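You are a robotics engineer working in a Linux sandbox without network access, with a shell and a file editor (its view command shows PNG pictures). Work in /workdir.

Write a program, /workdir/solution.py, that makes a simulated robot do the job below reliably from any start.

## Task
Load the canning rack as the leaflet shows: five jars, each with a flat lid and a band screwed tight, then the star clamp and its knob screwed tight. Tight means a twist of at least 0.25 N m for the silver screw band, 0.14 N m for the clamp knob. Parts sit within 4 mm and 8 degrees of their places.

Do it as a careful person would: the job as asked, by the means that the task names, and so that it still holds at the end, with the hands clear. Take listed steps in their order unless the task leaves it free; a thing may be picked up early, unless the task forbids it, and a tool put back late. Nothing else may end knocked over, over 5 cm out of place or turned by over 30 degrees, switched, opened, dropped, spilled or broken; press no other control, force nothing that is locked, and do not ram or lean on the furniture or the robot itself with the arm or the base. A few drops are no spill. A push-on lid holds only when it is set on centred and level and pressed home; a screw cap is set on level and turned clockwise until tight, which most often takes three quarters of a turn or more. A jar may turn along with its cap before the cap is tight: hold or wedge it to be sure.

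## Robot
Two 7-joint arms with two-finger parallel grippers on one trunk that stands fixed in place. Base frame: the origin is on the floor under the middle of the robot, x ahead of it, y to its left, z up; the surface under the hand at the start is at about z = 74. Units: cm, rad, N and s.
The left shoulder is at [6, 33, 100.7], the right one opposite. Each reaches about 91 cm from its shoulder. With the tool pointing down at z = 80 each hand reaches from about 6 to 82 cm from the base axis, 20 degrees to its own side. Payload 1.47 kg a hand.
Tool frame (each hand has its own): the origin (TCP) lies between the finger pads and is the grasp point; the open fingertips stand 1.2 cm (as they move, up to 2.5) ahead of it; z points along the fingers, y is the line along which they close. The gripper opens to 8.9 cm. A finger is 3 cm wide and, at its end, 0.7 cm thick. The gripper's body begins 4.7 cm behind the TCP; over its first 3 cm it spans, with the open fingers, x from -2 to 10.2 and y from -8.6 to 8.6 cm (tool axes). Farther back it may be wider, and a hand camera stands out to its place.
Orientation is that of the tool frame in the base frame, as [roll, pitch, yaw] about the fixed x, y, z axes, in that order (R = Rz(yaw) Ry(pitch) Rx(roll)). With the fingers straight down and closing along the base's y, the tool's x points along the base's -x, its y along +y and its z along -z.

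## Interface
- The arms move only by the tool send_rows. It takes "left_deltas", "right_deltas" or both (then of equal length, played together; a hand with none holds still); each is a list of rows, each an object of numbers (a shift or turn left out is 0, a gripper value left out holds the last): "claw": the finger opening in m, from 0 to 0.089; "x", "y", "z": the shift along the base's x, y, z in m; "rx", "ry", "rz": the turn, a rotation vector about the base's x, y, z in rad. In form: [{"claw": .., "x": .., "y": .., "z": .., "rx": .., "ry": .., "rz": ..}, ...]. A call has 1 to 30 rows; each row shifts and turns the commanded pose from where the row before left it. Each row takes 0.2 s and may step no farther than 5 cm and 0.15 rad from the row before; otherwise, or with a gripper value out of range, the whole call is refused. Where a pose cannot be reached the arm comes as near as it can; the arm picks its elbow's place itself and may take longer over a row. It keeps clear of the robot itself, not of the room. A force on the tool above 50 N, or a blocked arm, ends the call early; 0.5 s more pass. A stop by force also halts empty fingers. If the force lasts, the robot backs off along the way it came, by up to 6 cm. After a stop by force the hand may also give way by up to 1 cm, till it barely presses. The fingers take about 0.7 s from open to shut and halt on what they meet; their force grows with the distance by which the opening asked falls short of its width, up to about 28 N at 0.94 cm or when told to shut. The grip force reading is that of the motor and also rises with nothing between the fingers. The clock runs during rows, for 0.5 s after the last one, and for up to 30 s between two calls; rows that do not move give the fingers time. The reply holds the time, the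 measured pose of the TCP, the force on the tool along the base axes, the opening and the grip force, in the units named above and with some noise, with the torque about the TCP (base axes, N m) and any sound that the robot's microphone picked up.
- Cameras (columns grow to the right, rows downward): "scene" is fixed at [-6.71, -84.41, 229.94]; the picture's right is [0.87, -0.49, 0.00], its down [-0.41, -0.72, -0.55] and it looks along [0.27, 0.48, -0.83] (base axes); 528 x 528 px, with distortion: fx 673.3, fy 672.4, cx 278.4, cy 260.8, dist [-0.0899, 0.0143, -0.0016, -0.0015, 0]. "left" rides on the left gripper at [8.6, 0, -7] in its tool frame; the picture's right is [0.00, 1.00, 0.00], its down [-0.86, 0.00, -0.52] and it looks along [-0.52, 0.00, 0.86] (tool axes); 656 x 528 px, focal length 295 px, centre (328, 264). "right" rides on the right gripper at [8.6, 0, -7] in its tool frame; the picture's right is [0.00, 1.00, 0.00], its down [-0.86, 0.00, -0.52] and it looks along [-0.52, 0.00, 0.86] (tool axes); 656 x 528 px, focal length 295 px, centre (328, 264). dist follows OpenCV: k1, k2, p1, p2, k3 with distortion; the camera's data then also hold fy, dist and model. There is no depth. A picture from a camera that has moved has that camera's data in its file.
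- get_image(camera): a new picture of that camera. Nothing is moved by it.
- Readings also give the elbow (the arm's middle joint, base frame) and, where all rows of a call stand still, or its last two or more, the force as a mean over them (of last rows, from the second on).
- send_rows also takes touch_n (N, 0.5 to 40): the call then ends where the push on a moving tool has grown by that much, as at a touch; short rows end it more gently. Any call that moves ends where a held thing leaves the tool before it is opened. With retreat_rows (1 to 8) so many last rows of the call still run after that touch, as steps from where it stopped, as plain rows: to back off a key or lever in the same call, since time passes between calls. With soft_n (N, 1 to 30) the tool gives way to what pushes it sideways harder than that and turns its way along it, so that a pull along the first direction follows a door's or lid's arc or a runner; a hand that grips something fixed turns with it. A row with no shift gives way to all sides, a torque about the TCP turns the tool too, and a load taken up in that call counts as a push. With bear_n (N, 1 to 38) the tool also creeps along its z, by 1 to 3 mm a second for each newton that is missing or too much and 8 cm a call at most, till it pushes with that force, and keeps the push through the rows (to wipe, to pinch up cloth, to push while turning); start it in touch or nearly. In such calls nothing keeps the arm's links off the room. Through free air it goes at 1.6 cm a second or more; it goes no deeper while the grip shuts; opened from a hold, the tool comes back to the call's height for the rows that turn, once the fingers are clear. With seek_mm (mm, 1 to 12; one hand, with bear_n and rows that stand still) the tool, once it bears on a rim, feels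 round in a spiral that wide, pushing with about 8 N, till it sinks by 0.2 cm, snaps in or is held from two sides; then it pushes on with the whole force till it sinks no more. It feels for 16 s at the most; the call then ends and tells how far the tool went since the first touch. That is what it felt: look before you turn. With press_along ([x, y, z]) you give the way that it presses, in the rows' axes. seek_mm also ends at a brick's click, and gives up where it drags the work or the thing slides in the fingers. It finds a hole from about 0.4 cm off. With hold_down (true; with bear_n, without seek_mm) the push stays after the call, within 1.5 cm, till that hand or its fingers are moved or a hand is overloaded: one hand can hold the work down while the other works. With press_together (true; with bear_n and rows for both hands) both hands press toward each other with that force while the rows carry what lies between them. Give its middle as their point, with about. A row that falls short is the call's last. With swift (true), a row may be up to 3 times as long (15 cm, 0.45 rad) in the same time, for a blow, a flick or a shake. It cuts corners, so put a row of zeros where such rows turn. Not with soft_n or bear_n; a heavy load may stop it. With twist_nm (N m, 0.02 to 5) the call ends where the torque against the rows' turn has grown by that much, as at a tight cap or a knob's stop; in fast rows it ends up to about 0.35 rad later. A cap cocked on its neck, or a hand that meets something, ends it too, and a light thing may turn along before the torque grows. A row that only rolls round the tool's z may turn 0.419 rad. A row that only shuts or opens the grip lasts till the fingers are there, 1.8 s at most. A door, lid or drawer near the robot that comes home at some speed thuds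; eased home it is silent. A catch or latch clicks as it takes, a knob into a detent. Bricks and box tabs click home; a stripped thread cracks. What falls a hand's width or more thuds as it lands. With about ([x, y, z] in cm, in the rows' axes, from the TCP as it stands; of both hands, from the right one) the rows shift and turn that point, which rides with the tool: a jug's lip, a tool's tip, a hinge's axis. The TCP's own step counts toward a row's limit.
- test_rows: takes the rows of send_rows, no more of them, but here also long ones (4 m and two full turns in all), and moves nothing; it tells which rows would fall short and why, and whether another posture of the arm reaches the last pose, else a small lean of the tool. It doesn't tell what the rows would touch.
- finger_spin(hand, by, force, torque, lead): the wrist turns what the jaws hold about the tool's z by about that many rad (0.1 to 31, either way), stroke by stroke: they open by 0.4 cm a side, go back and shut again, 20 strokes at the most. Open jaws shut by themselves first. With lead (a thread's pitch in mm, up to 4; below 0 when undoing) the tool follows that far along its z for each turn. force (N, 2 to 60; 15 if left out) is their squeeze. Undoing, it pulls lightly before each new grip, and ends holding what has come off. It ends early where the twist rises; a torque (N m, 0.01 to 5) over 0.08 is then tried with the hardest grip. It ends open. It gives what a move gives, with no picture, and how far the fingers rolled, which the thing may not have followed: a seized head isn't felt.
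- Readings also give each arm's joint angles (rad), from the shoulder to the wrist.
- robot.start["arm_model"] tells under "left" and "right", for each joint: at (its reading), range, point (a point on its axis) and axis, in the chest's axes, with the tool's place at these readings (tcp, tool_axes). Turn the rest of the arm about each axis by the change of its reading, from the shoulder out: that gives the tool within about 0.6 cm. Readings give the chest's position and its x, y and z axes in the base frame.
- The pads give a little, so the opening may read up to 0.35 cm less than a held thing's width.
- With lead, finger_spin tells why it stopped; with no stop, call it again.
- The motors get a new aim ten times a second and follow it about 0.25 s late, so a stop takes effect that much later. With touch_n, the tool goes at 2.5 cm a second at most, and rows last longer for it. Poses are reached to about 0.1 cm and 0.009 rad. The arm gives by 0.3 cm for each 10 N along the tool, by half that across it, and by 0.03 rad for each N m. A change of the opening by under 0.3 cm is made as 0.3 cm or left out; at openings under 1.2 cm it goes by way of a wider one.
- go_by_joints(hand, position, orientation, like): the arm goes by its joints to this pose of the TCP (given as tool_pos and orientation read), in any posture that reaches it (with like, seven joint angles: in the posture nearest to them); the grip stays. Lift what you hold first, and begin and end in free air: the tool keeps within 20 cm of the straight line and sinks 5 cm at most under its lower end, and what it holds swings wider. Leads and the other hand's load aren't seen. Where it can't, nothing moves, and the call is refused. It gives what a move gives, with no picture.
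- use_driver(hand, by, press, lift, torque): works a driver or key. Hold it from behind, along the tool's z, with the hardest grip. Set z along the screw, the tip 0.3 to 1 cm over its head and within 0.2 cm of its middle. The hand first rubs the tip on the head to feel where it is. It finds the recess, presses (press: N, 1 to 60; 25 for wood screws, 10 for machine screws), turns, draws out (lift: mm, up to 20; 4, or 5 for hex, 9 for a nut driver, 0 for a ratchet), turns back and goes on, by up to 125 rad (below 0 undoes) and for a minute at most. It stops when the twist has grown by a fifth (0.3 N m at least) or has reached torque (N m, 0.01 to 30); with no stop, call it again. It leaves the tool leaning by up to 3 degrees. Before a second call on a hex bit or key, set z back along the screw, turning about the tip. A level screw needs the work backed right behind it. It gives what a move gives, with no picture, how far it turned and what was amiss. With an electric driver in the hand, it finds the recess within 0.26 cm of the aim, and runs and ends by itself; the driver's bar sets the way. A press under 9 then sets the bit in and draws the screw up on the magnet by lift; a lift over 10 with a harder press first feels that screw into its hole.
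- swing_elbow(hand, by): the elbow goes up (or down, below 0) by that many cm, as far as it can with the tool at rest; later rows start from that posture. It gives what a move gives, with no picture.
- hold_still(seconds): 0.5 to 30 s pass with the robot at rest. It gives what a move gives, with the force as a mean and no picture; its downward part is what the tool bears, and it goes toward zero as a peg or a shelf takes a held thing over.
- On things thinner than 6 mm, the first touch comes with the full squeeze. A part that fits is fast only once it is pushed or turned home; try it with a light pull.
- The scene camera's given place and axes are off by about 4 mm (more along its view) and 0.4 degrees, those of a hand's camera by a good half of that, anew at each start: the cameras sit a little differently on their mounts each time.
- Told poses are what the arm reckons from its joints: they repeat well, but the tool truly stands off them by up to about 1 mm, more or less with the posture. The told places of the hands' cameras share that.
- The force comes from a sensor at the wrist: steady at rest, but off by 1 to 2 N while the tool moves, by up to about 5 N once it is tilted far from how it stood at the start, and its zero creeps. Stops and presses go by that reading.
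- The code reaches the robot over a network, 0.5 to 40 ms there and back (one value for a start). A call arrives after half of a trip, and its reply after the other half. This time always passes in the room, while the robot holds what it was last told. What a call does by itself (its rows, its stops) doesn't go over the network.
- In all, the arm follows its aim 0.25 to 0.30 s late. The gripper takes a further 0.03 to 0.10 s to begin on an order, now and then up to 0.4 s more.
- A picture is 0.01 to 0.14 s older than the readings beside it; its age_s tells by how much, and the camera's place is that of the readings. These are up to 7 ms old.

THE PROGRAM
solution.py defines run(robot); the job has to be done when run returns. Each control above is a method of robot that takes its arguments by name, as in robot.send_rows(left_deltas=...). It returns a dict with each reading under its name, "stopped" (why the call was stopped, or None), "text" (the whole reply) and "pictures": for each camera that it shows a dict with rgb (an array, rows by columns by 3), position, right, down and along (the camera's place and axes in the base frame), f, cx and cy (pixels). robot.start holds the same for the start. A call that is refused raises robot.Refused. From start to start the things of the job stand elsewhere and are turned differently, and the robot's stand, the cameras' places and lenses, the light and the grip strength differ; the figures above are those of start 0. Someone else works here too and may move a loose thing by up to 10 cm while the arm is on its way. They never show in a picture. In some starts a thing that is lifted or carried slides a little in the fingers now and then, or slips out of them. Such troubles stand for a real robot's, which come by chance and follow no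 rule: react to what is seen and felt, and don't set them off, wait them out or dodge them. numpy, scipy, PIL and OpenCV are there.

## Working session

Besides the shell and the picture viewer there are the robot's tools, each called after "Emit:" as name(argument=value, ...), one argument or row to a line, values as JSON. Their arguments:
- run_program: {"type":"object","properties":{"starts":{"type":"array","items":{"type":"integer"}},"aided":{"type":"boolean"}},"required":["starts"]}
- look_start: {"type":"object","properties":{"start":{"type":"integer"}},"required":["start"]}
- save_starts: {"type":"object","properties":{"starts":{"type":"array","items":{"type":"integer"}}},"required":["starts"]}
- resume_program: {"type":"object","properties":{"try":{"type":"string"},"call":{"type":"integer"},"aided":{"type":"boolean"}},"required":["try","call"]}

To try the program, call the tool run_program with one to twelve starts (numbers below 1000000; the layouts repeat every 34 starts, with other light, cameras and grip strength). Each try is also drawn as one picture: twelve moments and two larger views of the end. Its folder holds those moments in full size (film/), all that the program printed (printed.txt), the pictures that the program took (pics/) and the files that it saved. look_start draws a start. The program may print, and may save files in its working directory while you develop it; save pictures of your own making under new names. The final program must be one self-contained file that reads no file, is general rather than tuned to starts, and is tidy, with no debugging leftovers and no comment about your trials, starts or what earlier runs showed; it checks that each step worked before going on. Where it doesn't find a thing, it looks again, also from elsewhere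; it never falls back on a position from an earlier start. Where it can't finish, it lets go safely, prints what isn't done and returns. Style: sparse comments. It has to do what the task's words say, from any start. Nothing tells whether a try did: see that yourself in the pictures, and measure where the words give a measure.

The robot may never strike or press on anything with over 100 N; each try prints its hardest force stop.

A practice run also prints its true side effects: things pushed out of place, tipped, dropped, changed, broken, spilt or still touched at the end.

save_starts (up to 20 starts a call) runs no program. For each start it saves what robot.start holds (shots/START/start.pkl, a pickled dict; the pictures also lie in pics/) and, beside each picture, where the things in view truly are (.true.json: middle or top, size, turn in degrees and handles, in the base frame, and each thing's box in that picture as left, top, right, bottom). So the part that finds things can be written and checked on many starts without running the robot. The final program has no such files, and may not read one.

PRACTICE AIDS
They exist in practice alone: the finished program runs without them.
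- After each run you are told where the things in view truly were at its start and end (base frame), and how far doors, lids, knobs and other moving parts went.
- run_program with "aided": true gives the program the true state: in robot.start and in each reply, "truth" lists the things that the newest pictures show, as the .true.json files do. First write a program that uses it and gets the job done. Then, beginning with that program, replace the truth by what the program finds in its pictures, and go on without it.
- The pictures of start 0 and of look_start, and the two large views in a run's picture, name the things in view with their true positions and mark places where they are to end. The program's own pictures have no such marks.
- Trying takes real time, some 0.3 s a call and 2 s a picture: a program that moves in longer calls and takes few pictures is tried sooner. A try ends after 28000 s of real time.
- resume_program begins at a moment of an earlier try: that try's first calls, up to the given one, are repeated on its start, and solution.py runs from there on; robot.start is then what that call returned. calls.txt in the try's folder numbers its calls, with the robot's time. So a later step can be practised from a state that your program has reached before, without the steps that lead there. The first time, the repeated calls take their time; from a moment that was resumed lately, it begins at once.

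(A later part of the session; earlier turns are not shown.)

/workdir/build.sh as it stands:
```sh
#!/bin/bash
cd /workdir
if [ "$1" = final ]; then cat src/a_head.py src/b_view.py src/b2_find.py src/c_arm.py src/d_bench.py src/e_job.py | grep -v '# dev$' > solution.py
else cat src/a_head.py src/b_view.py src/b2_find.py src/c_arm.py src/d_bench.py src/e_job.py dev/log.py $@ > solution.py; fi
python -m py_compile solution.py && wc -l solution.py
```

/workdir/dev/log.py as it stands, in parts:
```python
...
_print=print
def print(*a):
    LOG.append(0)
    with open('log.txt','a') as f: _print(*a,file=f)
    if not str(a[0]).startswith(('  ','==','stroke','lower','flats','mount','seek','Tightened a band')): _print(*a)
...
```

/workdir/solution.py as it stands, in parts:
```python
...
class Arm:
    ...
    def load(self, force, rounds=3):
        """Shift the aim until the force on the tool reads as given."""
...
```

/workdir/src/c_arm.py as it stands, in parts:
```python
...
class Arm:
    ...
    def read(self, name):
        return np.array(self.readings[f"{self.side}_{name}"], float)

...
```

Emit:
run_program(
  starts=[205,208,210,215,216,219,220,223,225,226,231,233],
  aided=false,
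)

```text
start 205: the program ran to its end; ended at 1278 s after 649 calls; force stops 0; side effects: none; picture: runs/031_start205/film.png
truly, at the start (base frame, cm): round canning rack middle [49.2, 10.1, 79.6], turned 90.0 degrees; open strawberry jam jar middle [37.7, 31.7, 77.6], turned 174.0 degrees; flat gold lid middle [64.4, -8.3, 76.0], turned -94.0 degrees; open strawberry jam jar middle [67.9, 15.8, 77.6], turned -95.0 degrees; flat gold lid middle [63.8, -16.5, 76.0], turned -94.0 degrees; open strawberry jam jar middle [40.4, 43.0, 77.6], turned 159.0 degrees; flat gold lid middle [63.3, -24.6, 76.0], turned -94.0 degrees; open strawberry jam jar middle [45.7, 31.3, 77.6], turned -87.0 degrees; flat gold lid middle [56.3, -11.8, 76.0], turned -94.0 degrees; open strawberry jam jar middle [43.8, 54.3, 77.6], turned -58.0 degrees; flat gold lid middle [55.8, -20.0, 76.0], turned -94.0 degrees; blue star clamp middle [61.8, 39.4, 77.0], turned -50.0 degrees; silver screw band middle [45.2, -26.8, 74.7], turned -153.0 degrees; silver screw band middle [43.0, -36.1, 74.7], turned 63.0 degrees; silver screw band middle [33.6, -25.3, 74.7], turned 109.0 degrees; silver screw band middle [38.8, -6.7, 74.7], turned -104.0 degrees
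truly, at the end (base frame, cm): round canning rack middle [49.0, 10.2, 79.6], turned 90.0 degrees; open strawberry jam jar middle [46.7, 2.9, 78.3], turned 114.0 degrees; flat gold lid middle [55.0, 14.6, 81.8], turned -86.0 degrees; open strawberry jam jar middle [55.2, 5.8, 78.3], turned -89.0 degrees; flat gold lid middle [55.2, 5.8, 81.8], turned -107.0 degrees; open strawberry jam jar middle [46.6, 17.4, 78.3], turned 125.0 degrees; flat gold lid middle [46.7, 2.9, 81.8], turned -77.0 degrees; open strawberry jam jar middle [55.1, 14.7, 78.3], turned -120.0 degrees; flat gold lid middle [46.7, 17.4, 81.8], turned -81.0 degrees; open strawberry jam jar middle [41.4, 10.2, 78.3], turned -170.0 degrees; flat gold lid middle [41.4, 10.1, 81.8], turned -80.0 degrees; blue star clamp middle [49.4, 10.5, 83.0], turned -55.0 degrees; silver screw band middle [55.2, 5.8, 81.5], turned -159.0 degrees; silver screw band middle [46.7, 2.9, 81.5], turned 84.0 degrees; silver screw band middle [41.4, 10.2, 81.5], turned 112.0 degrees; silver screw band middle [55.1, 14.7, 81.5], turned -84.0 degrees
Tightened a band to 0.40 N m
Tightened a band to 0.35 N m
Tightened a band to 0.32 N m
Tightened a band to 0.43 N m
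Tightened a band to 0.33 N m
Tightened a knob to 0.23 N m
The rack is loaded.

start 208: the program ran to its end; ended at 1303 s after 672 calls; force stops 0; side effects: none; picture: runs/031_start208/film.png
truly, at the start (base frame, cm): round canning rack middle [51.7, 8.4, 79.6], turned -89.0 degrees; open strawberry jam jar middle [43.3, 25.2, 77.6], turned 156.0 degrees; flat gold lid middle [68.4, -9.5, 76.0], turned -86.0 degrees; open strawberry jam jar middle [45.4, 37.1, 77.6], turned -71.0 degrees; flat gold lid middle [68.9, -17.6, 76.0], turned -86.0 degrees; open strawberry jam jar middle [39.2, 61.3, 77.6], turned 140.0 degrees; flat gold lid middle [69.5, -25.8, 76.0], turned -86.0 degrees; open strawberry jam jar middle [75.8, 20.6, 77.6], turned -174.0 degrees; flat gold lid middle [60.9, -14.1, 76.0], turned -86.0 degrees; open strawberry jam jar middle [45.2, 46.9, 77.6], turned 144.0 degrees; flat gold lid middle [61.4, -22.2, 76.0], turned -86.0 degrees; blue star clamp middle [66.8, 40.2, 77.0], turned -89.0 degrees; silver screw band middle [48.2, -11.5, 74.7], turned -100.0 degrees; silver screw band middle [59.3, -36.6, 74.7], turned -149.0 degrees; silver screw band middle [49.6, -28.2, 74.7], turned 13.0 degrees; silver screw band middle [51.0, -20.2, 74.7], turned -85.0 degrees
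truly, at the end (base frame, cm): round canning rack middle [51.4, 8.6, 79.6], turned -89.0 degrees; open strawberry jam jar middle [59.0, 8.8, 78.3], turned 131.0 degrees; flat gold lid middle [53.5, 15.9, 81.8], turned -71.0 degrees; open strawberry jam jar middle [53.9, 1.4, 78.3], turned -142.0 degrees; flat gold lid middle [45.1, 12.8, 81.8], turned -57.0 degrees; open strawberry jam jar middle [45.4, 3.9, 78.3], turned 61.0 degrees; flat gold lid middle [45.4, 3.9, 81.8], turned -64.0 degrees; open strawberry jam jar middle [45.1, 12.8, 78.3], turned 115.0 degrees; flat gold lid middle [59.0, 8.8, 81.8], turned -79.0 degrees; open strawberry jam jar middle [53.5, 15.8, 78.3], turned 72.0 degrees; flat gold lid middle [54.0, 1.3, 81.8], turned -61.0 degrees; blue star clamp middle [51.8, 8.6, 83.0], turned -88.0 degrees; silver screw band middle [53.5, 15.8, 81.5], turned -118.0 degrees; silver screw band middle [45.4, 3.9, 81.5], turned -122.0 degrees; silver screw band middle [53.9, 1.4, 81.5], turned 47.0 degrees; silver screw band middle [59.0, 8.8, 81.5], turned -71.0 degrees
Tightened a band to 0.36 N m
Tightened a band to 0.37 N m
Tightened a band to 0.36 N m
Trouble: the band is no longer under the hand
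Trouble: the band has been moved
Tightened a band to 0.36 N m
Tightened a band to 0.32 N m
Tightened a knob to 0.20 N m
The rack is loaded.

start 210: the program ran to its end; ended at 1281 s after 645 calls; force stops 0; side effects: none; picture: runs/031_start210/film.png
truly, at the start (base frame, cm): round canning rack middle [60.8, 14.1, 79.6], turned 86.0 degrees; open strawberry jam jar middle [42.2, 30.4, 77.6], turned 33.0 degrees; flat gold lid middle [68.0, -4.9, 76.0], turned -88.0 degrees; open strawberry jam jar middle [46.4, 48.2, 77.6], turned 36.0 degrees; flat gold lid middle [68.2, -13.1, 76.0], turned -88.0 degrees; open strawberry jam jar middle [43.9, 65.8, 77.6], turned 179.0 degrees; flat gold lid middle [68.4, -21.3, 76.0], turned -88.0 degrees; open strawberry jam jar middle [50.9, 38.1, 77.6], turned -90.0 degrees; flat gold lid middle [60.3, -9.2, 76.0], turned -88.0 degrees; open strawberry jam jar middle [53.0, 59.7, 77.6], turned 101.0 degrees; flat gold lid middle [60.5, -17.4, 76.0], turned -88.0 degrees; blue star clamp middle [68.4, 48.5, 77.0], turned -34.0 degrees; silver screw band middle [40.1, 12.9, 74.7], turned 22.0 degrees; silver screw band middle [43.0, -4.1, 74.7], turned -66.0 degrees; silver screw band middle [41.1, -20.3, 74.7], turned 118.0 degrees; silver screw band middle [55.4, -31.5, 74.7], turned 80.0 degrees
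truly, at the end (base frame, cm): round canning rack middle [60.8, 14.1, 79.6], turned 86.0 degrees; open strawberry jam jar middle [66.6, 9.3, 78.3], turned -5.0 degrees; flat gold lid middle [58.8, 21.4, 81.8], turned -94.0 degrees; open strawberry jam jar middle [58.0, 7.1, 78.3], turned 1.0 degrees; flat gold lid middle [66.6, 9.3, 81.8], turned -101.0 degrees; open strawberry jam jar middle [53.3, 14.6, 78.3], turned 55.0 degrees; flat gold lid middle [58.0, 7.1, 81.8], turned -77.0 degrees; open strawberry jam jar middle [67.1, 18.1, 78.3], turned -121.0 degrees; flat gold lid middle [67.1, 18.1, 81.8], turned -75.0 degrees; open strawberry jam jar middle [58.8, 21.4, 78.3], turned 42.0 degrees; flat gold lid middle [53.2, 14.6, 81.8], turned -79.0 degrees; blue star clamp middle [61.2, 14.4, 83.0], turned -56.0 degrees; silver screw band middle [67.1, 18.1, 81.5], turned 33.0 degrees; silver screw band middle [58.8, 21.4, 81.5], turned -63.0 degrees; silver screw band middle [66.6, 9.3, 81.5], turned 138.0 degrees; silver screw band middle [53.3, 14.6, 81.5], turned 95.0 degrees
Tightened a band to 0.42 N m
Tightened a band to 0.36 N m
Tightened a band to 0.40 N m
Tightened a band to 0.33 N m
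Tightened a band to 0.38 N m
Tightened a knob to 0.22 N m
The rack is loaded.

start 215: the program ran to its end; ended at 1263 s after 633 calls; force stops 0; side effects: none; picture: runs/031_start215/film.png
truly, at the start (base frame, cm): round canning rack middle [62.7, 19.2, 79.6], turned -168.0 degrees; open strawberry jam jar middle [47.1, 42.2, 77.6], turned 121.0 degrees; flat gold lid middle [70.3, 0.0, 76.0], turned -90.0 degrees; open strawberry jam jar middle [48.6, 52.2, 77.6], turned -56.0 degrees; flat gold lid middle [70.3, -8.2, 76.0], turned -90.0 degrees; open strawberry jam jar middle [43.0, 66.8, 77.6], turned -168.0 degrees; flat gold lid middle [70.3, -16.4, 76.0], turned -90.0 degrees; open strawberry jam jar middle [40.8, 13.7, 77.6], turned -11.0 degrees; flat gold lid middle [62.5, -4.1, 76.0], turned -90.0 degrees; open strawberry jam jar middle [37.9, 49.9, 77.6], turned 6.0 degrees; flat gold lid middle [62.5, -12.3, 76.0], turned -90.0 degrees; blue star clamp middle [68.8, 50.0, 77.0], turned -20.0 degrees; silver screw band middle [41.7, 0.9, 74.7], turned -92.0 degrees; silver screw band middle [43.7, -21.4, 74.7], turned 130.0 degrees; silver screw band middle [51.9, -9.7, 74.7], turned -179.0 degrees; silver screw band middle [52.3, 0.5, 74.7], turned -109.0 degrees
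truly, at the end (base frame, cm): round canning rack middle [64.6, 24.0, 79.6], turned -168.0 degrees; open strawberry jam jar middle [72.1, 23.3, 78.3], turned 82.0 degrees; flat gold lid middle [72.0, 23.3, 81.8], turned -90.0 degrees; open strawberry jam jar middle [67.6, 30.9, 78.3], turned -89.0 degrees; flat gold lid middle [66.1, 16.8, 81.8], turned -108.0 degrees; open strawberry jam jar middle [58.9, 29.1, 78.3], turned 157.0 degrees; flat gold lid middle [58.0, 20.2, 81.8], turned -63.0 degrees; open strawberry jam jar middle [66.2, 16.7, 78.3], turned -21.0 degrees; flat gold lid middle [67.5, 30.9, 81.8], turned -68.0 degrees; open strawberry jam jar middle [58.0, 20.2, 78.3], turned -59.0 degrees; flat gold lid middle [58.9, 29.0, 81.8], turned -65.0 degrees; blue star clamp middle [64.8, 24.4, 83.0], turned -25.0 degrees; silver screw band middle [72.1, 23.3, 81.5], turned -88.0 degrees; silver screw band middle [58.0, 20.2, 81.5], turned 157.0 degrees; silver screw band middle [58.9, 29.1, 81.5], turned -158.0 degrees; silver screw band middle [67.6, 30.9, 81.5], turned -90.0 degrees
Tightened a band to 0.34 N m
Tightened a band to 0.34 N m
Tightened a band to 0.37 N m
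Tightened a band to 0.35 N m
Tightened a band to 0.36 N m
Tightened a knob to 0.24 N m
The rack is loaded.

start 216: the program ran to its end; ended at 1350 s after 677 calls; force stops 0; side effects: none; picture: runs/031_start216/film.png
truly, at the start (base frame, cm): round canning rack middle [56.0, 9.3, 79.6], turned -87.0 degrees; open strawberry jam jar middle [49.2, 27.8, 77.6], turned -65.0 degrees; flat gold lid middle [70.6, -9.9, 76.0], turned -91.0 degrees; open strawberry jam jar middle [40.1, 37.2, 77.6], turned 65.0 degrees; flat gold lid middle [70.5, -18.1, 76.0], turned -91.0 degrees; open strawberry jam jar middle [41.7, 55.4, 77.6], turned 80.0 degrees; flat gold lid middle [70.4, -26.3, 76.0], turned -91.0 degrees; open strawberry jam jar middle [40.2, 26.4, 77.6], turned -170.0 degrees; flat gold lid middle [62.7, -13.9, 76.0], turned -91.0 degrees; open strawberry jam jar middle [48.6, 46.2, 77.6], turned 28.0 degrees; flat gold lid middle [62.7, -22.1, 76.0], turned -91.0 degrees; blue star clamp middle [64.0, 42.0, 77.0], turned -49.0 degrees; silver screw band middle [38.0, -7.0, 74.7], turned -110.0 degrees; silver screw band middle [48.7, -8.9, 74.7], turned -167.0 degrees; silver screw band middle [40.4, -21.2, 74.7], turned -100.0 degrees; silver screw band middle [52.7, -20.5, 74.7], turned 19.0 degrees
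truly, at the end (base frame, cm): round canning rack middle [56.0, 9.3, 79.6], turned -88.0 degrees; open strawberry jam jar middle [63.5, 9.7, 78.3], turned -96.0 degrees; flat gold lid middle [57.9, 16.6, 81.8], turned -120.0 degrees; open strawberry jam jar middle [57.9, 16.6, 78.3], turned 7.0 degrees; flat gold lid middle [58.7, 2.3, 81.8], turned -68.0 degrees; open strawberry jam jar middle [49.6, 13.4, 78.3], turned 47.0 degrees; flat gold lid middle [50.1, 4.7, 81.8], turned -92.0 degrees; open strawberry jam jar middle [58.7, 2.3, 78.3], turned 152.0 degrees; flat gold lid middle [63.5, 9.8, 81.8], turned -80.0 degrees; open strawberry jam jar middle [50.1, 4.7, 78.3], turned -49.0 degrees; flat gold lid middle [49.6, 13.3, 81.8], turned -96.0 degrees; blue star clamp middle [56.4, 9.3, 83.0], turned -86.0 degrees; silver screw band middle [63.5, 9.7, 81.5], turned -120.0 degrees; silver screw band middle [57.9, 16.6, 81.5], turned 174.0 degrees; silver screw band middle [58.7, 2.3, 81.5], turned -99.0 degrees; silver screw band middle [49.6, 13.4, 81.5], turned -7.0 degrees
Tightened a band to 0.36 N m
Trouble: the band is no longer under the hand
Trouble: the band has been moved
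Tightened a band to 0.41 N m
Tightened a band to 0.36 N m
Tightened a band to 0.44 N m
Tightened a band to 0.32 N m
Tightened a knob to 0.20 N m
The rack is loaded.

start 219: the program ran to its end; ended at 1334 s after 649 calls; force stops 0; side effects: none; picture: runs/031_start219/film.png
truly, at the start (base frame, cm): round canning rack middle [55.5, 5.0, 79.6], turned -90.0 degrees; open strawberry jam jar middle [39.5, -0.2, 77.6], turned -108.0 degrees; flat gold lid middle [67.5, -14.2, 76.0], turned -91.0 degrees; open strawberry jam jar middle [45.5, 35.0, 77.6], turned -65.0 degrees; flat gold lid middle [67.4, -22.4, 76.0], turned -91.0 degrees; open strawberry jam jar middle [39.2, 19.3, 77.6], turned -79.0 degrees; flat gold lid middle [67.3, -30.6, 76.0], turned -91.0 degrees; open strawberry jam jar middle [44.8, 49.9, 77.6], turned -141.0 degrees; flat gold lid middle [59.7, -18.2, 76.0], turned -91.0 degrees; open strawberry jam jar middle [49.2, 23.8, 77.6], turned 150.0 degrees; flat gold lid middle [59.6, -26.4, 76.0], turned -91.0 degrees; blue star clamp middle [60.0, 40.3, 77.0], turned -74.0 degrees; silver screw band middle [37.8, -12.6, 74.7], turned -135.0 degrees; silver screw band middle [50.6, -23.5, 74.7], turned -91.0 degrees; silver screw band middle [49.9, -35.8, 74.7], turned 84.0 degrees; silver screw band middle [48.6, -14.9, 74.7], turned 126.0 degrees
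truly, at the end (base frame, cm): round canning rack middle [60.8, 12.1, 79.6], turned -94.0 degrees; open strawberry jam jar middle [62.7, 4.8, 78.3], turned -100.0 degrees; flat gold lid middle [68.4, 11.6, 81.8], turned -78.0 degrees; open strawberry jam jar middle [63.6, 19.1, 78.3], turned -131.0 degrees; flat gold lid middle [55.1, 16.9, 81.8], turned -69.0 degrees; open strawberry jam jar middle [54.5, 8.1, 78.3], turned -105.0 degrees; flat gold lid middle [54.4, 8.1, 81.8], turned -70.0 degrees; open strawberry jam jar middle [55.1, 16.9, 78.3], turned -157.0 degrees; flat gold lid middle [63.6, 19.1, 81.8], turned -74.0 degrees; open strawberry jam jar middle [68.4, 11.6, 78.3], turned 136.0 degrees; flat gold lid middle [62.8, 4.9, 81.8], turned -64.0 degrees; blue star clamp middle [61.3, 12.1, 83.0], turned -94.0 degrees; silver screw band middle [68.4, 11.6, 81.5], turned -109.0 degrees; silver screw band middle [55.1, 16.9, 81.5], turned -108.0 degrees; silver screw band middle [62.7, 4.8, 81.5], turned 117.0 degrees; silver screw band middle [63.6, 19.1, 81.5], turned 162.0 degrees
Tightened a band to 0.34 N m
Tightened a band to 0.33 N m
Tightened a band to 0.35 N m
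Tightened a band to 0.34 N m
Tightened a band to 0.36 N m
Tightened a knob to 0.21 N m
The rack is loaded.

start 220: the program ran to its end; ended at 1389 s after 722 calls; force stops 0; side effects: none; picture: runs/031_start220/film.png
truly, at the start (base frame, cm): round canning rack middle [46.9, 14.6, 79.6], turned -85.0 degrees; open strawberry jam jar middle [36.3, 33.6, 77.6], turned -84.0 degrees; flat gold lid middle [62.9, -4.8, 76.0], turned -92.0 degrees; open strawberry jam jar middle [33.3, 63.5, 77.6], turned 34.0 degrees; flat gold lid middle [62.6, -13.0, 76.0], turned -92.0 degrees; open strawberry jam jar middle [36.2, 45.3, 77.6], turned 96.0 degrees; flat gold lid middle [62.4, -21.2, 76.0], turned -92.0 degrees; open strawberry jam jar middle [45.5, 42.4, 77.6], turned -87.0 degrees; flat gold lid middle [55.0, -8.7, 76.0], turned -92.0 degrees; open strawberry jam jar middle [55.6, 63.9, 77.6], turned -164.0 degrees; flat gold lid middle [54.7, -16.9, 76.0], turned -92.0 degrees; blue star clamp middle [60.0, 47.1, 77.0], turned -59.0 degrees; silver screw band middle [41.6, -20.1, 74.7], turned 65.0 degrees; silver screw band middle [34.4, -9.5, 74.7], turned -87.0 degrees; silver screw band middle [47.1, -34.4, 74.7], turned -146.0 degrees; silver screw band middle [44.6, -7.3, 74.7], turned -122.0 degrees
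truly, at the end (base frame, cm): round canning rack middle [46.7, 14.7, 79.6], turned -85.0 degrees; open strawberry jam jar middle [54.1, 15.4, 78.3], turned -115.0 degrees; flat gold lid middle [48.3, 22.0, 81.8], turned -81.0 degrees; open strawberry jam jar middle [41.0, 9.6, 78.3], turned -40.0 degrees; flat gold lid middle [49.7, 7.8, 81.8], turned -61.0 degrees; open strawberry jam jar middle [48.3, 22.1, 78.3], turned 31.0 degrees; flat gold lid middle [41.1, 9.6, 81.8], turned -53.0 degrees; open strawberry jam jar middle [49.7, 7.8, 78.3], turned -150.0 degrees; flat gold lid middle [54.1, 15.4, 81.8], turned -79.0 degrees; open strawberry jam jar middle [40.2, 18.6, 78.3], turned -180.0 degrees; flat gold lid middle [40.1, 18.5, 81.8], turned -80.0 degrees; blue star clamp middle [47.1, 14.7, 83.0], turned -84.0 degrees; silver screw band middle [40.2, 18.6, 81.5], turned 83.0 degrees; silver screw band middle [54.1, 15.4, 81.5], turned -66.0 degrees; silver screw band middle [41.0, 9.6, 81.5], turned -110.0 degrees; silver screw band middle [48.3, 22.1, 81.5], turned -132.0 degrees
Tightened a band to 0.42 N m
Tightened a band to 0.44 N m
Tightened a band to 0.39 N m
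Trouble: the right arm did not arrive (stopped in row 13 (right hand): the held thing left the tool; the commanded pose is now the measured one)
Trouble: the band is no longer under the hand
Trouble: the band has been moved
Tightened a band to 0.34 N m
Tightened a band to 0.37 N m
Tightened a knob to 0.21 N m
The rack is loaded.

start 223: the program ran to its end; ended at 1255 s after 633 calls; force stops 0; side effects: none; picture: runs/031_start223/film.png
truly, at the start (base frame, cm): round canning rack middle [56.8, 15.0, 79.6], turned -87.0 degrees; open strawberry jam jar middle [39.5, 32.1, 77.6], turned 99.0 degrees; flat gold lid middle [69.2, -4.8, 76.0], turned -88.0 degrees; open strawberry jam jar middle [42.3, 48.2, 77.6], turned 70.0 degrees; flat gold lid middle [69.4, -13.0, 76.0], turned -88.0 degrees; open strawberry jam jar middle [46.0, 60.8, 77.6], turned -40.0 degrees; flat gold lid middle [69.6, -21.2, 76.0], turned -88.0 degrees; open strawberry jam jar middle [73.5, 23.0, 77.6], turned -7.0 degrees; flat gold lid middle [61.5, -9.1, 76.0], turned -88.0 degrees; open strawberry jam jar middle [49.1, 33.4, 77.6], turned -11.0 degrees; flat gold lid middle [61.7, -17.3, 76.0], turned -88.0 degrees; blue star clamp middle [66.4, 41.7, 77.0], turned -71.0 degrees; silver screw band middle [44.2, -4.9, 74.7], turned -5.0 degrees; silver screw band middle [50.0, -18.9, 74.7], turned 122.0 degrees; silver screw band middle [39.8, 14.0, 74.7], turned -155.0 degrees; silver screw band middle [70.9, -32.3, 74.7], turned -54.0 degrees
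truly, at the end (base frame, cm): round canning rack middle [56.8, 15.0, 79.6], turned -87.0 degrees; open strawberry jam jar middle [58.6, 22.3, 78.3], turned 51.0 degrees; flat gold lid middle [64.2, 15.5, 81.8], turned -89.0 degrees; open strawberry jam jar middle [51.0, 10.1, 78.3], turned 13.0 degrees; flat gold lid middle [50.4, 18.9, 81.8], turned -91.0 degrees; open strawberry jam jar middle [50.4, 18.9, 78.3], turned -69.0 degrees; flat gold lid middle [51.0, 10.0, 81.8], turned -70.0 degrees; open strawberry jam jar middle [64.3, 15.5, 78.3], turned -29.0 degrees; flat gold lid middle [58.5, 22.3, 81.8], turned -67.0 degrees; open strawberry jam jar middle [59.6, 7.9, 78.3], turned -53.0 degrees; flat gold lid middle [59.6, 7.9, 81.8], turned -67.0 degrees; blue star clamp middle [57.3, 15.0, 83.0], turned -86.0 degrees; silver screw band middle [64.3, 15.5, 81.5], turned 9.0 degrees; silver screw band middle [50.4, 18.9, 81.5], turned 123.0 degrees; silver screw band middle [58.6, 22.3, 81.5], turned -130.0 degrees; silver screw band middle [59.6, 7.9, 81.5], turned -22.0 degrees
Tightened a band to 0.41 N m
Tightened a band to 0.33 N m
Tightened a band to 0.33 N m
Tightened a band to 0.35 N m
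Tightened a band to 0.41 N m
Tightened a knob to 0.20 N m
The rack is loaded.

start 225: the program ran to its end; ended at 1338 s after 675 calls; force stops 0; side effects: none; picture: runs/031_start225/film.png
truly, at the start (base frame, cm): round canning rack middle [56.1, 17.0, 79.6], turned 25.0 degrees; open strawberry jam jar middle [32.9, 32.9, 77.6], turned 62.0 degrees; flat gold lid middle [62.3, -5.3, 76.0], turned -90.0 degrees; open strawberry jam jar middle [34.3, 44.3, 77.6], turned -85.0 degrees; flat gold lid middle [62.3, -13.5, 76.0], turned -90.0 degrees; open strawberry jam jar middle [38.2, 53.0, 77.6], turned -94.0 degrees; flat gold lid middle [62.3, -21.7, 76.0], turned -90.0 degrees; open strawberry jam jar middle [44.9, 39.1, 77.6], turned -16.0 degrees; flat gold lid middle [54.5, -9.4, 76.0], turned -90.0 degrees; open strawberry jam jar middle [45.9, 47.3, 77.6], turned -90.0 degrees; flat gold lid middle [54.5, -17.6, 76.0], turned -90.0 degrees; blue star clamp middle [63.9, 43.9, 77.0], turned -40.0 degrees; silver screw band middle [34.5, -23.9, 74.7], turned 174.0 degrees; silver screw band middle [58.3, -33.4, 74.7], turned 107.0 degrees; silver screw band middle [36.5, 21.2, 74.7], turned -3.0 degrees; silver screw band middle [72.2, -13.6, 74.7], turned 82.0 degrees
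truly, at the end (base frame, cm): round canning rack middle [55.9, 17.0, 79.6], turned 25.0 degrees; open strawberry jam jar middle [48.5, 16.0, 78.3], turned 41.0 degrees; flat gold lid middle [61.3, 22.3, 81.8], turned -86.0 degrees; open strawberry jam jar middle [54.6, 9.6, 78.3], turned -104.0 degrees; flat gold lid middle [48.5, 15.9, 81.8], turned -98.0 degrees; open strawberry jam jar middle [52.7, 23.8, 78.3], turned -128.0 degrees; flat gold lid middle [54.5, 9.6, 81.8], turned -69.0 degrees; open strawberry jam jar middle [62.6, 13.5, 78.3], turned -85.0 degrees; flat gold lid middle [52.6, 23.8, 81.8], turned -69.0 degrees; open strawberry jam jar middle [61.4, 22.3, 78.3], turned -139.0 degrees; flat gold lid middle [62.6, 13.5, 81.8], turned -80.0 degrees; blue star clamp middle [56.3, 17.4, 83.0], turned -47.0 degrees; silver screw band middle [62.6, 13.5, 81.5], turned -164.0 degrees; silver screw band middle [54.6, 9.6, 81.5], turned 129.0 degrees; silver screw band middle [61.4, 22.3, 81.5], turned -64.0 degrees; silver screw band middle [48.5, 16.0, 81.5], turned 88.0 degrees
Trouble: the jar is no longer under the hand
Trouble: the jar has been moved
Tightened a band to 0.33 N m
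Tightened a band to 0.35 N m
Tightened a band to 0.39 N m
Tightened a band to 0.36 N m
Tightened a band to 0.33 N m
Tightened a knob to 0.22 N m
The rack is loaded.

start 226: the program ran to its end; ended at 1434 s after 725 calls; force stops 0; side effects: none; picture: runs/031_start226/film.png
truly, at the start (base frame, cm): round canning rack middle [56.1, 9.3, 79.6], turned -105.0 degrees; open strawberry jam jar middle [35.4, 7.7, 77.6], turned 44.0 degrees; flat gold lid middle [62.3, -10.3, 76.0], turned -90.0 degrees; open strawberry jam jar middle [36.1, 29.7, 77.6], turned 38.0 degrees; flat gold lid middle [62.3, -18.5, 76.0], turned -90.0 degrees; open strawberry jam jar middle [35.4, 45.2, 77.6], turned -44.0 degrees; flat gold lid middle [62.3, -26.7, 76.0], turned -90.0 degrees; open strawberry jam jar middle [47.2, 60.8, 77.6], turned -100.0 degrees; flat gold lid middle [54.5, -14.4, 76.0], turned -90.0 degrees; open strawberry jam jar middle [45.2, 30.0, 77.6], turned 173.0 degrees; flat gold lid middle [54.5, -22.6, 76.0], turned -90.0 degrees; blue star clamp middle [59.4, 35.8, 77.0], turned -48.0 degrees; silver screw band middle [41.0, -11.4, 74.7], turned 117.0 degrees; silver screw band middle [72.1, -29.9, 74.7], turned 62.0 degrees; silver screw band middle [34.7, -2.0, 74.7], turned -34.0 degrees; silver screw band middle [53.5, -39.0, 74.7], turned 85.0 degrees
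truly, at the end (base frame, cm): round canning rack middle [56.1, 9.4, 79.6], turned -105.0 degrees; open strawberry jam jar middle [63.4, 7.5, 78.3], turned 44.0 degrees; flat gold lid middle [63.4, 7.5, 81.8], turned -86.0 degrees; open strawberry jam jar middle [60.1, 15.7, 78.3], turned -23.0 degrees; flat gold lid middle [51.3, 15.2, 81.8], turned -39.0 degrees; open strawberry jam jar middle [49.1, 6.7, 78.3], turned -118.0 degrees; flat gold lid middle [49.0, 6.7, 81.8], turned -67.0 degrees; open strawberry jam jar middle [51.3, 15.2, 78.3], turned -137.0 degrees; flat gold lid middle [60.1, 15.7, 81.8], turned -61.0 degrees; open strawberry jam jar middle [56.6, 1.9, 78.3], turned 141.0 degrees; flat gold lid middle [56.6, 1.9, 81.8], turned -74.0 degrees; blue star clamp middle [56.6, 9.3, 83.0], turned -104.0 degrees; silver screw band middle [63.4, 7.5, 81.5], turned 129.0 degrees; silver screw band middle [56.6, 1.9, 81.5], turned 153.0 degrees; silver screw band middle [60.1, 15.7, 81.5], turned -6.0 degrees; silver screw band middle [49.1, 6.7, 81.5], turned 119.0 degrees
Trouble: the left arm did not arrive (stopped in row 6 (left hand): the held thing left the tool; the commanded pose is now the measured one)
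Trouble: the jar is no longer under the hand
Tightened a band to 0.37 N m
Tightened a band to 0.32 N m
Tightened a band to 0.33 N m
Tightened a band to 0.34 N m
Tightened a band to 0.34 N m
Tightened a knob to 0.23 N m
The rack is loaded.

start 231: the program ran to its end; ended at 1027 s after 539 calls; force stops 0; side effects: none; picture: runs/031_start231/film.png
truly, at the start (base frame, cm): round canning rack middle [58.3, 2.8, 79.6], turned -93.0 degrees; open strawberry jam jar middle [40.2, 18.7, 77.6], turned -68.0 degrees; flat gold lid middle [68.9, -17.1, 76.0], turned -94.0 degrees; open strawberry jam jar middle [41.5, 34.0, 77.6], turned 172.0 degrees; flat gold lid middle [68.2, -25.3, 76.0], turned -94.0 degrees; open strawberry jam jar middle [46.9, 52.4, 77.6], turned -3.0 degrees; flat gold lid middle [67.6, -33.5, 76.0], turned -94.0 degrees; open strawberry jam jar middle [53.6, 19.5, 77.6], turned -76.0 degrees; flat gold lid middle [60.8, -20.6, 76.0], turned -94.0 degrees; open strawberry jam jar middle [49.6, 29.9, 77.6], turned -88.0 degrees; flat gold lid middle [60.2, -28.8, 76.0], turned -94.0 degrees; blue star clamp middle [67.0, 38.5, 77.0], turned -51.0 degrees; silver screw band middle [40.4, -13.5, 74.7], turned -152.0 degrees; silver screw band middle [37.3, -1.1, 74.7], turned -13.0 degrees; silver screw band middle [49.2, -44.0, 74.7], turned 49.0 degrees; silver screw band middle [50.7, -18.4, 74.7], turned 95.0 degrees
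truly, at the end (base frame, cm): round canning rack middle [58.3, 2.8, 79.6], turned -93.0 degrees; open strawberry jam jar middle [60.3, -4.4, 78.3], turned -97.0 degrees; flat gold lid middle [60.9, 9.9, 81.8], turned -66.0 degrees; open strawberry jam jar middle [52.0, -1.4, 78.3], turned 131.0 degrees; flat gold lid middle [52.4, 7.6, 81.8], turned -92.0 degrees; open strawberry jam jar middle [52.4, 7.6, 78.3], turned -23.0 degrees; flat gold lid middle [52.0, -1.3, 81.8], turned -72.0 degrees; open strawberry jam jar middle [65.8, 2.5, 78.3], turned -117.0 degrees; flat gold lid middle [65.9, 2.5, 81.8], turned -97.0 degrees; open strawberry jam jar middle [60.9, 9.9, 78.3], turned -136.0 degrees; flat gold lid middle [60.3, -4.4, 81.8], turned -71.0 degrees; blue star clamp middle [58.7, 2.8, 83.0], turned -93.0 degrees; silver screw band middle [52.4, 7.6, 81.5], turned -154.0 degrees; silver screw band middle [60.9, 9.9, 81.5], turned -30.0 degrees; silver screw band middle [52.0, -1.4, 81.5], turned 77.0 degrees; silver screw band middle [65.8, 2.5, 81.5], turned 87.0 degrees
Tightened a band to 0.40 N m
Tightened a band to 0.35 N m
Tightened a band to 0.37 N m
Tightened a band to 0.34 N m
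Tightened a band to 0.34 N m
Trouble: the left arm did not arrive (None)
Trouble: the left arm did not arrive (None)
Trouble: the left arm did not arrive (None)
Trouble: the left arm did not arrive (None)
Not done: 1 x knob

start 233: the program ran to its end; ended at 1329 s after 665 calls; force stops 0; side effects: none; picture: runs/031_start233/film.png
truly, at the start (base frame, cm): round canning rack middle [56.5, 16.1, 79.6], turned -90.0 degrees; open strawberry jam jar middle [39.1, 25.2, 77.6], turned 155.0 degrees; flat gold lid middle [70.5, -4.8, 76.0], turned -98.0 degrees; open strawberry jam jar middle [41.3, 41.7, 77.6], turned 150.0 degrees; flat gold lid middle [69.4, -13.0, 76.0], turned -98.0 degrees; open strawberry jam jar middle [50.6, 60.7, 77.6], turned 116.0 degrees; flat gold lid middle [68.3, -21.1, 76.0], turned -98.0 degrees; open strawberry jam jar middle [50.6, 35.9, 77.6], turned -96.0 degrees; flat gold lid middle [62.2, -7.9, 76.0], turned -98.0 degrees; open strawberry jam jar middle [50.2, 46.8, 77.6], turned -86.0 degrees; flat gold lid middle [61.1, -16.0, 76.0], turned -98.0 degrees; blue star clamp middle [67.1, 48.3, 77.0], turned -62.0 degrees; silver screw band middle [43.2, -0.8, 74.7], turned -34.0 degrees; silver screw band middle [37.7, -14.7, 74.7], turned 77.0 degrees; silver screw band middle [50.6, -30.5, 74.7], turned 122.0 degrees; silver screw band middle [72.5, 18.1, 74.7], turned 8.0 degrees
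truly, at the end (base frame, cm): round canning rack middle [56.1, 16.3, 79.6], turned -90.0 degrees; open strawberry jam jar middle [58.6, 9.2, 78.3], turned 125.0 degrees; flat gold lid middle [50.1, 12.0, 81.8], turned -114.0 degrees; open strawberry jam jar middle [50.1, 12.0, 78.3], turned 94.0 degrees; flat gold lid middle [50.0, 20.7, 81.8], turned -57.0 degrees; open strawberry jam jar middle [50.0, 20.7, 78.3], turned 101.0 degrees; flat gold lid middle [58.5, 9.2, 81.8], turned -83.0 degrees; open strawberry jam jar middle [63.7, 16.4, 78.3], turned -128.0 degrees; flat gold lid middle [58.5, 23.5, 81.8], turned -55.0 degrees; open strawberry jam jar middle [58.4, 23.5, 78.3], turned -153.0 degrees; flat gold lid middle [63.7, 16.4, 81.8], turned -85.0 degrees; blue star clamp middle [56.6, 16.2, 83.0], turned -90.0 degrees; silver screw band middle [63.7, 16.4, 81.5], turned -35.0 degrees; silver screw band middle [50.0, 20.7, 81.5], turned 109.0 degrees; silver screw band middle [50.1, 12.0, 81.5], turned 144.0 degrees; silver screw band middle [58.4, 23.5, 81.5], turned -35.0 degrees
Trouble: the band is no longer under the hand
Trouble: the band has been moved
Tightened a band to 0.35 N m
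Tightened a band to 0.36 N m
Tightened a band to 0.33 N m
Tightened a band to 0.33 N m
Tightened a band to 0.38 N m
Tightened a knob to 0.23 N m
The rack is loaded.
```

```bash
cd /workdir && tail -24 runs/031_start231/calls.txt | cut -c1-260
```

```text
516 986.7 s send_rows
517 987.7 s send_rows
518 991.5 s send_rows
519 995.0 s send_rows
520 995.0 s get_image
521 998.7 s send_rows
522 1002.3 s send_rows
523 1002.3 s get_image
524 1003.3 s send_rows
525 1006.9 s send_rows
526 1010.9 s send_rows
527 1011.0 s get_image
528 1012.4 s send_rows
529 1013.6 s send_rows
530 1014.4 s send_rows
531 1016.1 s send_rows
532 1016.9 s send_rows
533 1018.5 s send_rows
534 1019.3 s send_rows
535 1020.0 s send_rows
536 1020.8 s send_rows
537 1021.6 s send_rows
538 1022.4 s send_rows
539 1026.5 s send_rows
```

View /workdir/runs/031_start231/film.png

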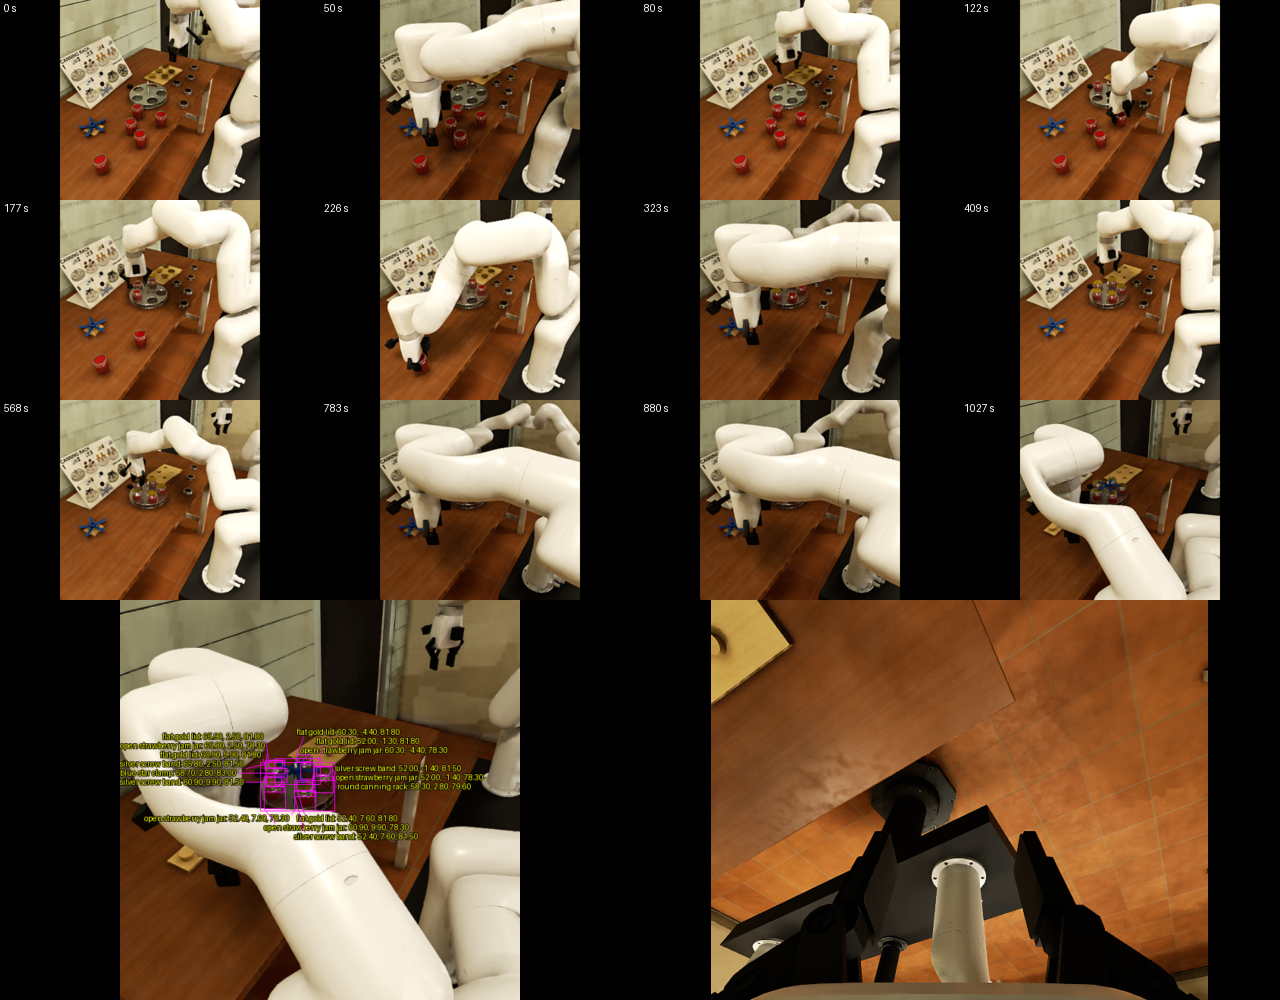

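```bash
cd /workdir && cp solution.py dev/final_031.py && ls runs/031_start231 runs/031_start231/pics | tail -12; for f in $(ls runs/031_start231/pics/*.json | tail -4); do echo $f; python -c "
import json,sys; j=json.load(open('$f')); print({k:j[k] for k in j if k in ('position','along','right')})"; done
cat > dev/e11.py <<'E'
def run(robot):
    r=robot.start
    _print({k:r[k] for k in r if k.startswith('left')}); _print(r['arm_model']['left']['range'])
    r=robot.send_rows(left_deltas=[{'z':0.01}]); _print(r['text'])
    _print(robot.test_rows(left_deltas=[{'z':0.04}]*3)['text'])
    r=robot.send_rows(left_deltas=[{'z':0.02}]*3); _print(r['text'])
E
./build.sh dev/e11.py
```

```text
551_left.json
551_left.png
555_left.json
555_left.png
557_left.json
557_left.png
572_left.json
572_left.png
575_left.json
575_left.png
579_left.json
579_left.png
runs/031_start231/pics/557_left.json
{'position': [75.15, 38.87, 88.34], 'right': [0.0834, -0.9965, 0.0004], 'along': [-0.5154, -0.0435, -0.8558]}
runs/031_start231/pics/572_left.json
{'position': [62.41, -0.32, 101.0], 'right': [-0.5907, -0.807, -0.0001], 'along': [-0.4209, 0.3082, -0.8531]}
runs/031_start231/pics/575_left.json
{'position': [58.48, 2.65, 102.84], 'right': [-0.4981, -0.8671, -0.0021], 'along': [-0.2543, 0.1484, -0.9557]}
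runs/031_start231/pics/579_left.json
{'position': [74.33, 0.35, 98.96], 'right': [-0.4357, -0.9001, 0.0016], 'along': [-0.2624, 0.1253, -0.9568]}
1301 solution.py
```

Emit:
resume_program(
  try="031_start231",
  call=529,
  aided=true,
)

```text
start 231: the program ran to its end; ended at 1015 s after 3 calls; force stops 0; side effects: none; picture: runs/032_start231/film.png
truly, at the start (base frame, cm): round canning rack middle [58.3, 2.8, 79.6], turned -93.0 degrees; open strawberry jam jar middle [40.2, 18.7, 77.6], turned -68.0 degrees; flat gold lid middle [68.9, -17.1, 76.0], turned -94.0 degrees; open strawberry jam jar middle [41.5, 34.0, 77.6], turned 172.0 degrees; flat gold lid middle [68.2, -25.3, 76.0], turned -94.0 degrees; open strawberry jam jar middle [46.9, 52.4, 77.6], turned -3.0 degrees; flat gold lid middle [67.6, -33.5, 76.0], turned -94.0 degrees; open strawberry jam jar middle [53.6, 19.5, 77.6], turned -76.0 degrees; flat gold lid middle [60.8, -20.6, 76.0], turned -94.0 degrees; open strawberry jam jar middle [49.6, 29.9, 77.6], turned -88.0 degrees; flat gold lid middle [60.2, -28.8, 76.0], turned -94.0 degrees; blue star clamp middle [67.0, 38.5, 77.0], turned -51.0 degrees; silver screw band middle [40.4, -13.5, 74.7], turned -152.0 degrees; silver screw band middle [37.3, -1.1, 74.7], turned -13.0 degrees; silver screw band middle [49.2, -44.0, 74.7], turned 49.0 degrees; silver screw band middle [50.7, -18.4, 74.7], turned 95.0 degrees
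truly, at the end (base frame, cm): round canning rack middle [58.3, 2.8, 79.6], turned -93.0 degrees; open strawberry jam jar middle [60.3, -4.4, 78.3], turned -97.0 degrees; open strawberry jam jar middle [52.0, -1.4, 78.3], turned 131.0 degrees; flat gold lid middle [52.4, 7.6, 81.8], turned -92.0 degrees; open strawberry jam jar middle [52.4, 7.6, 78.3], turned -23.0 degrees; flat gold lid middle [52.0, -1.3, 81.8], turned -72.0 degrees; open strawberry jam jar middle [65.8, 2.5, 78.3], turned -117.0 degrees; flat gold lid middle [65.9, 2.5, 81.8], turned -97.0 degrees; open strawberry jam jar middle [60.9, 9.9, 78.3], turned -136.0 degrees; flat gold lid middle [60.3, -4.4, 81.8], turned -71.0 degrees; blue star clamp middle [58.7, 2.8, 83.0], turned -93.0 degrees; silver screw band middle [52.4, 7.6, 81.5], turned -154.0 degrees; silver screw band middle [60.9, 9.9, 81.5], turned -30.0 degrees; silver screw band middle [52.0, -1.4, 81.5], turned 77.0 degrees; silver screw band middle [65.8, 2.5, 81.5], turned 87.0 degrees; silver screw band middle [60.3, -4.4, 81.5], turned -91.0 degrees
_force': [0.8, -0.5, -0.2], 'left_wrist_torque': [0.07, 0.11, -0.02], 'left_finger_gap': 4.8, 'left_finger_force': 0.1, 'left_joint angles': [3.065, -1.513, -1.538, 0.944, -1.649, 1.403, 0.429], 'left_elbow': [35.59, 30.01, 102.5], 'left hand out of reach, approached as far as the arm can': 'row 3 (row 3: joint 1 at its end (1 is at the shoulder); short by 2.5 cm and 0.0 rad)', "left joints allow a turn about the tool's z of": [3.491, -2.618]}
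[[-3.05433, 3.05433], [-2.02458, 2.05949], [-3.05433, 3.05433], [-0.05236, 3.15905], [-3.05433, 3.05433], [-1.65806, 3.10669], [-3.05433, 3.05433]]
time: 1014.4
left_tool_pos: [73.7, 0.68, 83.64]
left_orientation: [-3.14, -0.252, -0.445]
left_contact_force: [0.5, -0.4, -0.3]
left_wrist_torque: [0.06, 0.04, -0.02]
left_finger_gap: 4.8
left_finger_force: 0.1
left_joint angles: [3.06, -1.497, -1.532, 0.949, -1.639, 1.415, 0.429]
left_elbow: [35.49, 30.07, 102.99]
right_tool_pos: [35.1, -50.06, 102.97]
right_orientation: [3.138, 0.004, -0.53]
right_contact_force: [-0.1, 0.5, 0.4]
right_wrist_torque: [-0.05, -0.02, 0.0]
right_finger_gap: 6.48
right_finger_force: 0.2
right_joint angles: [-0.518, -0.48, -0.007, 2.314, -0.007, 1.311, 0.007]
right_elbow: [-1.69, -28.6, 129.1]
left joints allow a turn about the tool's z of: [3.491, -2.618]
chest position: [-0.0, -0.0, 100.71]
chest axes: [[1.0, 0.0, 0.0], [0.0, 1.0, 0.0], [0.0, 0.0, 1.0]]
left hand would fall short: row 1, 2, 3 (row 1: joint 1 at its end (1 is at the shoulder); short by 3.0 cm and 0.0 rad; another posture of the arm reaches the last pose)
time: 1015.1
left_tool_pos: [73.72, 0.82, 84.59]
left_orientation: [-3.14, -0.251, -0.438]
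left_contact_force: [0.4, -0.3, 0.0]
left_wrist_torque: [0.05, 0.04, -0.01]
left_finger_gap: 4.8
left_finger_force: 0.0
left_joint angles: [3.061, -1.484, -1.527, 0.944, -1.632, 1.429, 0.433]
left_elbow: [35.5, 30.08, 103.49]
left hand out of reach, approached as far as the arm can: row 1 (row 1: joint 1 at its end (1 is at the shoulder); short by 1.0 cm and 0.0 rad)
right_tool_pos: [35.1, -50.06, 102.97]
right_orientation: [3.138, 0.004, -0.53]
right_contact_force: [-0.2, 0.7, 0.7]
right_wrist_torque: [-0.08, -0.04, 0.0]
right_finger_gap: 6.48
right_finger_force: 0.0
right_joint angles: [-0.518, -0.48, -0.007, 2.314, -0.007, 1.311, 0.007]
right_elbow: [-1.69, -28.6, 129.1]
left joints allow a turn about the tool's z of: [3.491, -2.618]
chest position: [-0.0, -0.0, 100.71]
chest axes: [[1.0, 0.0, 0.0], [0.0, 1.0, 0.0], [0.0, 0.0, 1.0]]
```

```bash
cd /workdir && cat > dev/jst.py <<'E'
import sys,re,numpy as np
for R in sys.argv[1:]:
    rows=[]
    for l in open(R+'/log.txt'):
        m=re.match(r'(\d+) ([lr]) t\d+ .* p \[(.*?)\].* J \[(.*?)\]',l)
        if m: rows.append((int(m[1]),m[2],np.array(m[3].split(','),float),np.array(m[4].split(','),float)))
    J=np.array([r[3] for r in rows]); i=abs(J[:,0]).argmax(); k=abs(J[:,2]).argmax()
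    print(R[-8:],'wound %d'%(abs(J[:,2])>1.2).sum(),'j1>2: %d'%(abs(J[:,0])>2).sum(),'| j1',rows[i][0],rows[i][1],rows[i][2].round(),J[i].round(1),'| j3',rows[k][0],rows[k][1],rows[k][2].round(),J[k].round(1),'unw',open(R+'/log.txt').read().count("'like'"))
E
python dev/jst.py runs/030_*
cat > dev/e11.py <<'E'
def run(robot):
    def show(r): _print(r['time'],r['left_tool_pos'],r['left_joint angles'],r['left_elbow'],r['stopped'],[v for k,v in r.items() if 'reach' in k or 'elbow' in k and k not in('left_elbow','right_elbow')])
    show(robot.start)
    for by in (4,4,20,-4):
        r=robot.swing_elbow(hand='left',by=by); show(r)
    _print(r['text'][-400:])
    r=robot.send_rows(left_deltas=[{'z':0.03}]*3); show(r)
E
./build.sh dev/e11.py
```

```text
start109 wound 8 j1>2: 0 | j1 53 l [ 35.  52. 103.] [ 2.   0.5 -2.7] | j3 53 l [ 35.  52. 103.] [ 2.   0.5 -2.7] unw 1
start110 wound 0 j1>2: 0 | j1 41 l [43. -4. 90.] [ 1.3  0.3 -0.5] | j3 118 l [52. 46. 84.] [ 0.3  0.2 -0.6] unw 0
start115 wound 10 j1>2: 4 | j1 103 l [ 35.  52. 103.] [-2.5  0.8  2.3] | j3 55 l [ 35.  52. 103.] [ 2.   0.5 -2.7] unw 2
start127 wound 22 j1>2: 12 | j1 93 l [55. 17. 80.] [ 2.6 -0.7 -2.2] | j3 93 l [55. 17. 80.] [ 2.6 -0.7 -2.2] unw 0
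start132 wound 26 j1>2: 3 | j1 513 r [ 35. -50. 103.] [-2.4  0.9  2.3] | j3 391 l [ 35.  52. 103.] [ 1.9  0.5 -2.6] unw 2
start133 wound 1 j1>2: 0 | j1 40 l [ 39. -10.  90.] [ 1.3  0.3 -0.4] | j3 48 r [39. -1. 90.] [-0.6  0.3  1.4] unw 0
start138 wound 12 j1>2: 3 | j1 547 l [ 35.  52. 103.] [-2.6  0.8  2.3] | j3 57 l [ 35.  52. 103.] [ 1.9  0.5 -2.6] unw 2
_start73 wound 180 j1>2: 144 | j1 112 l [46.  5. 80.] [ 2.7 -0.6 -2.1] | j3 112 l [46.  5. 80.] [ 2.7 -0.6 -2.1] unw 0
_start77 wound 2 j1>2: 1 | j1 56 l [ 35.  52. 103.] [ 2.   0.5 -2.7] | j3 56 l [ 35.  52. 103.] [ 2.   0.5 -2.7] unw 1
_start78 wound 8 j1>2: 2 | j1 139 l [52. 11. 94.] [ 2.3 -0.6 -1.7] | j3 128 l [42. 58. 79.] [ 1.4 -0.5 -2.1] unw 0
_start82 wound 18 j1>2: 18 | j1 519 l [61. 11. 86.] [ 2.7 -0.9 -2. ] | j3 514 l [68. 40. 79.] [ 2.4 -1.  -2.1] unw 0
_start94 wound 7 j1>2: 4 | j1 37 l [40.  3. 90.] [ 2.5 -0.9 -1.5] | j3 396 l [ 35.  52. 103.] [ 1.6  0.7 -2.4] unw 1
1302 solution.py
```

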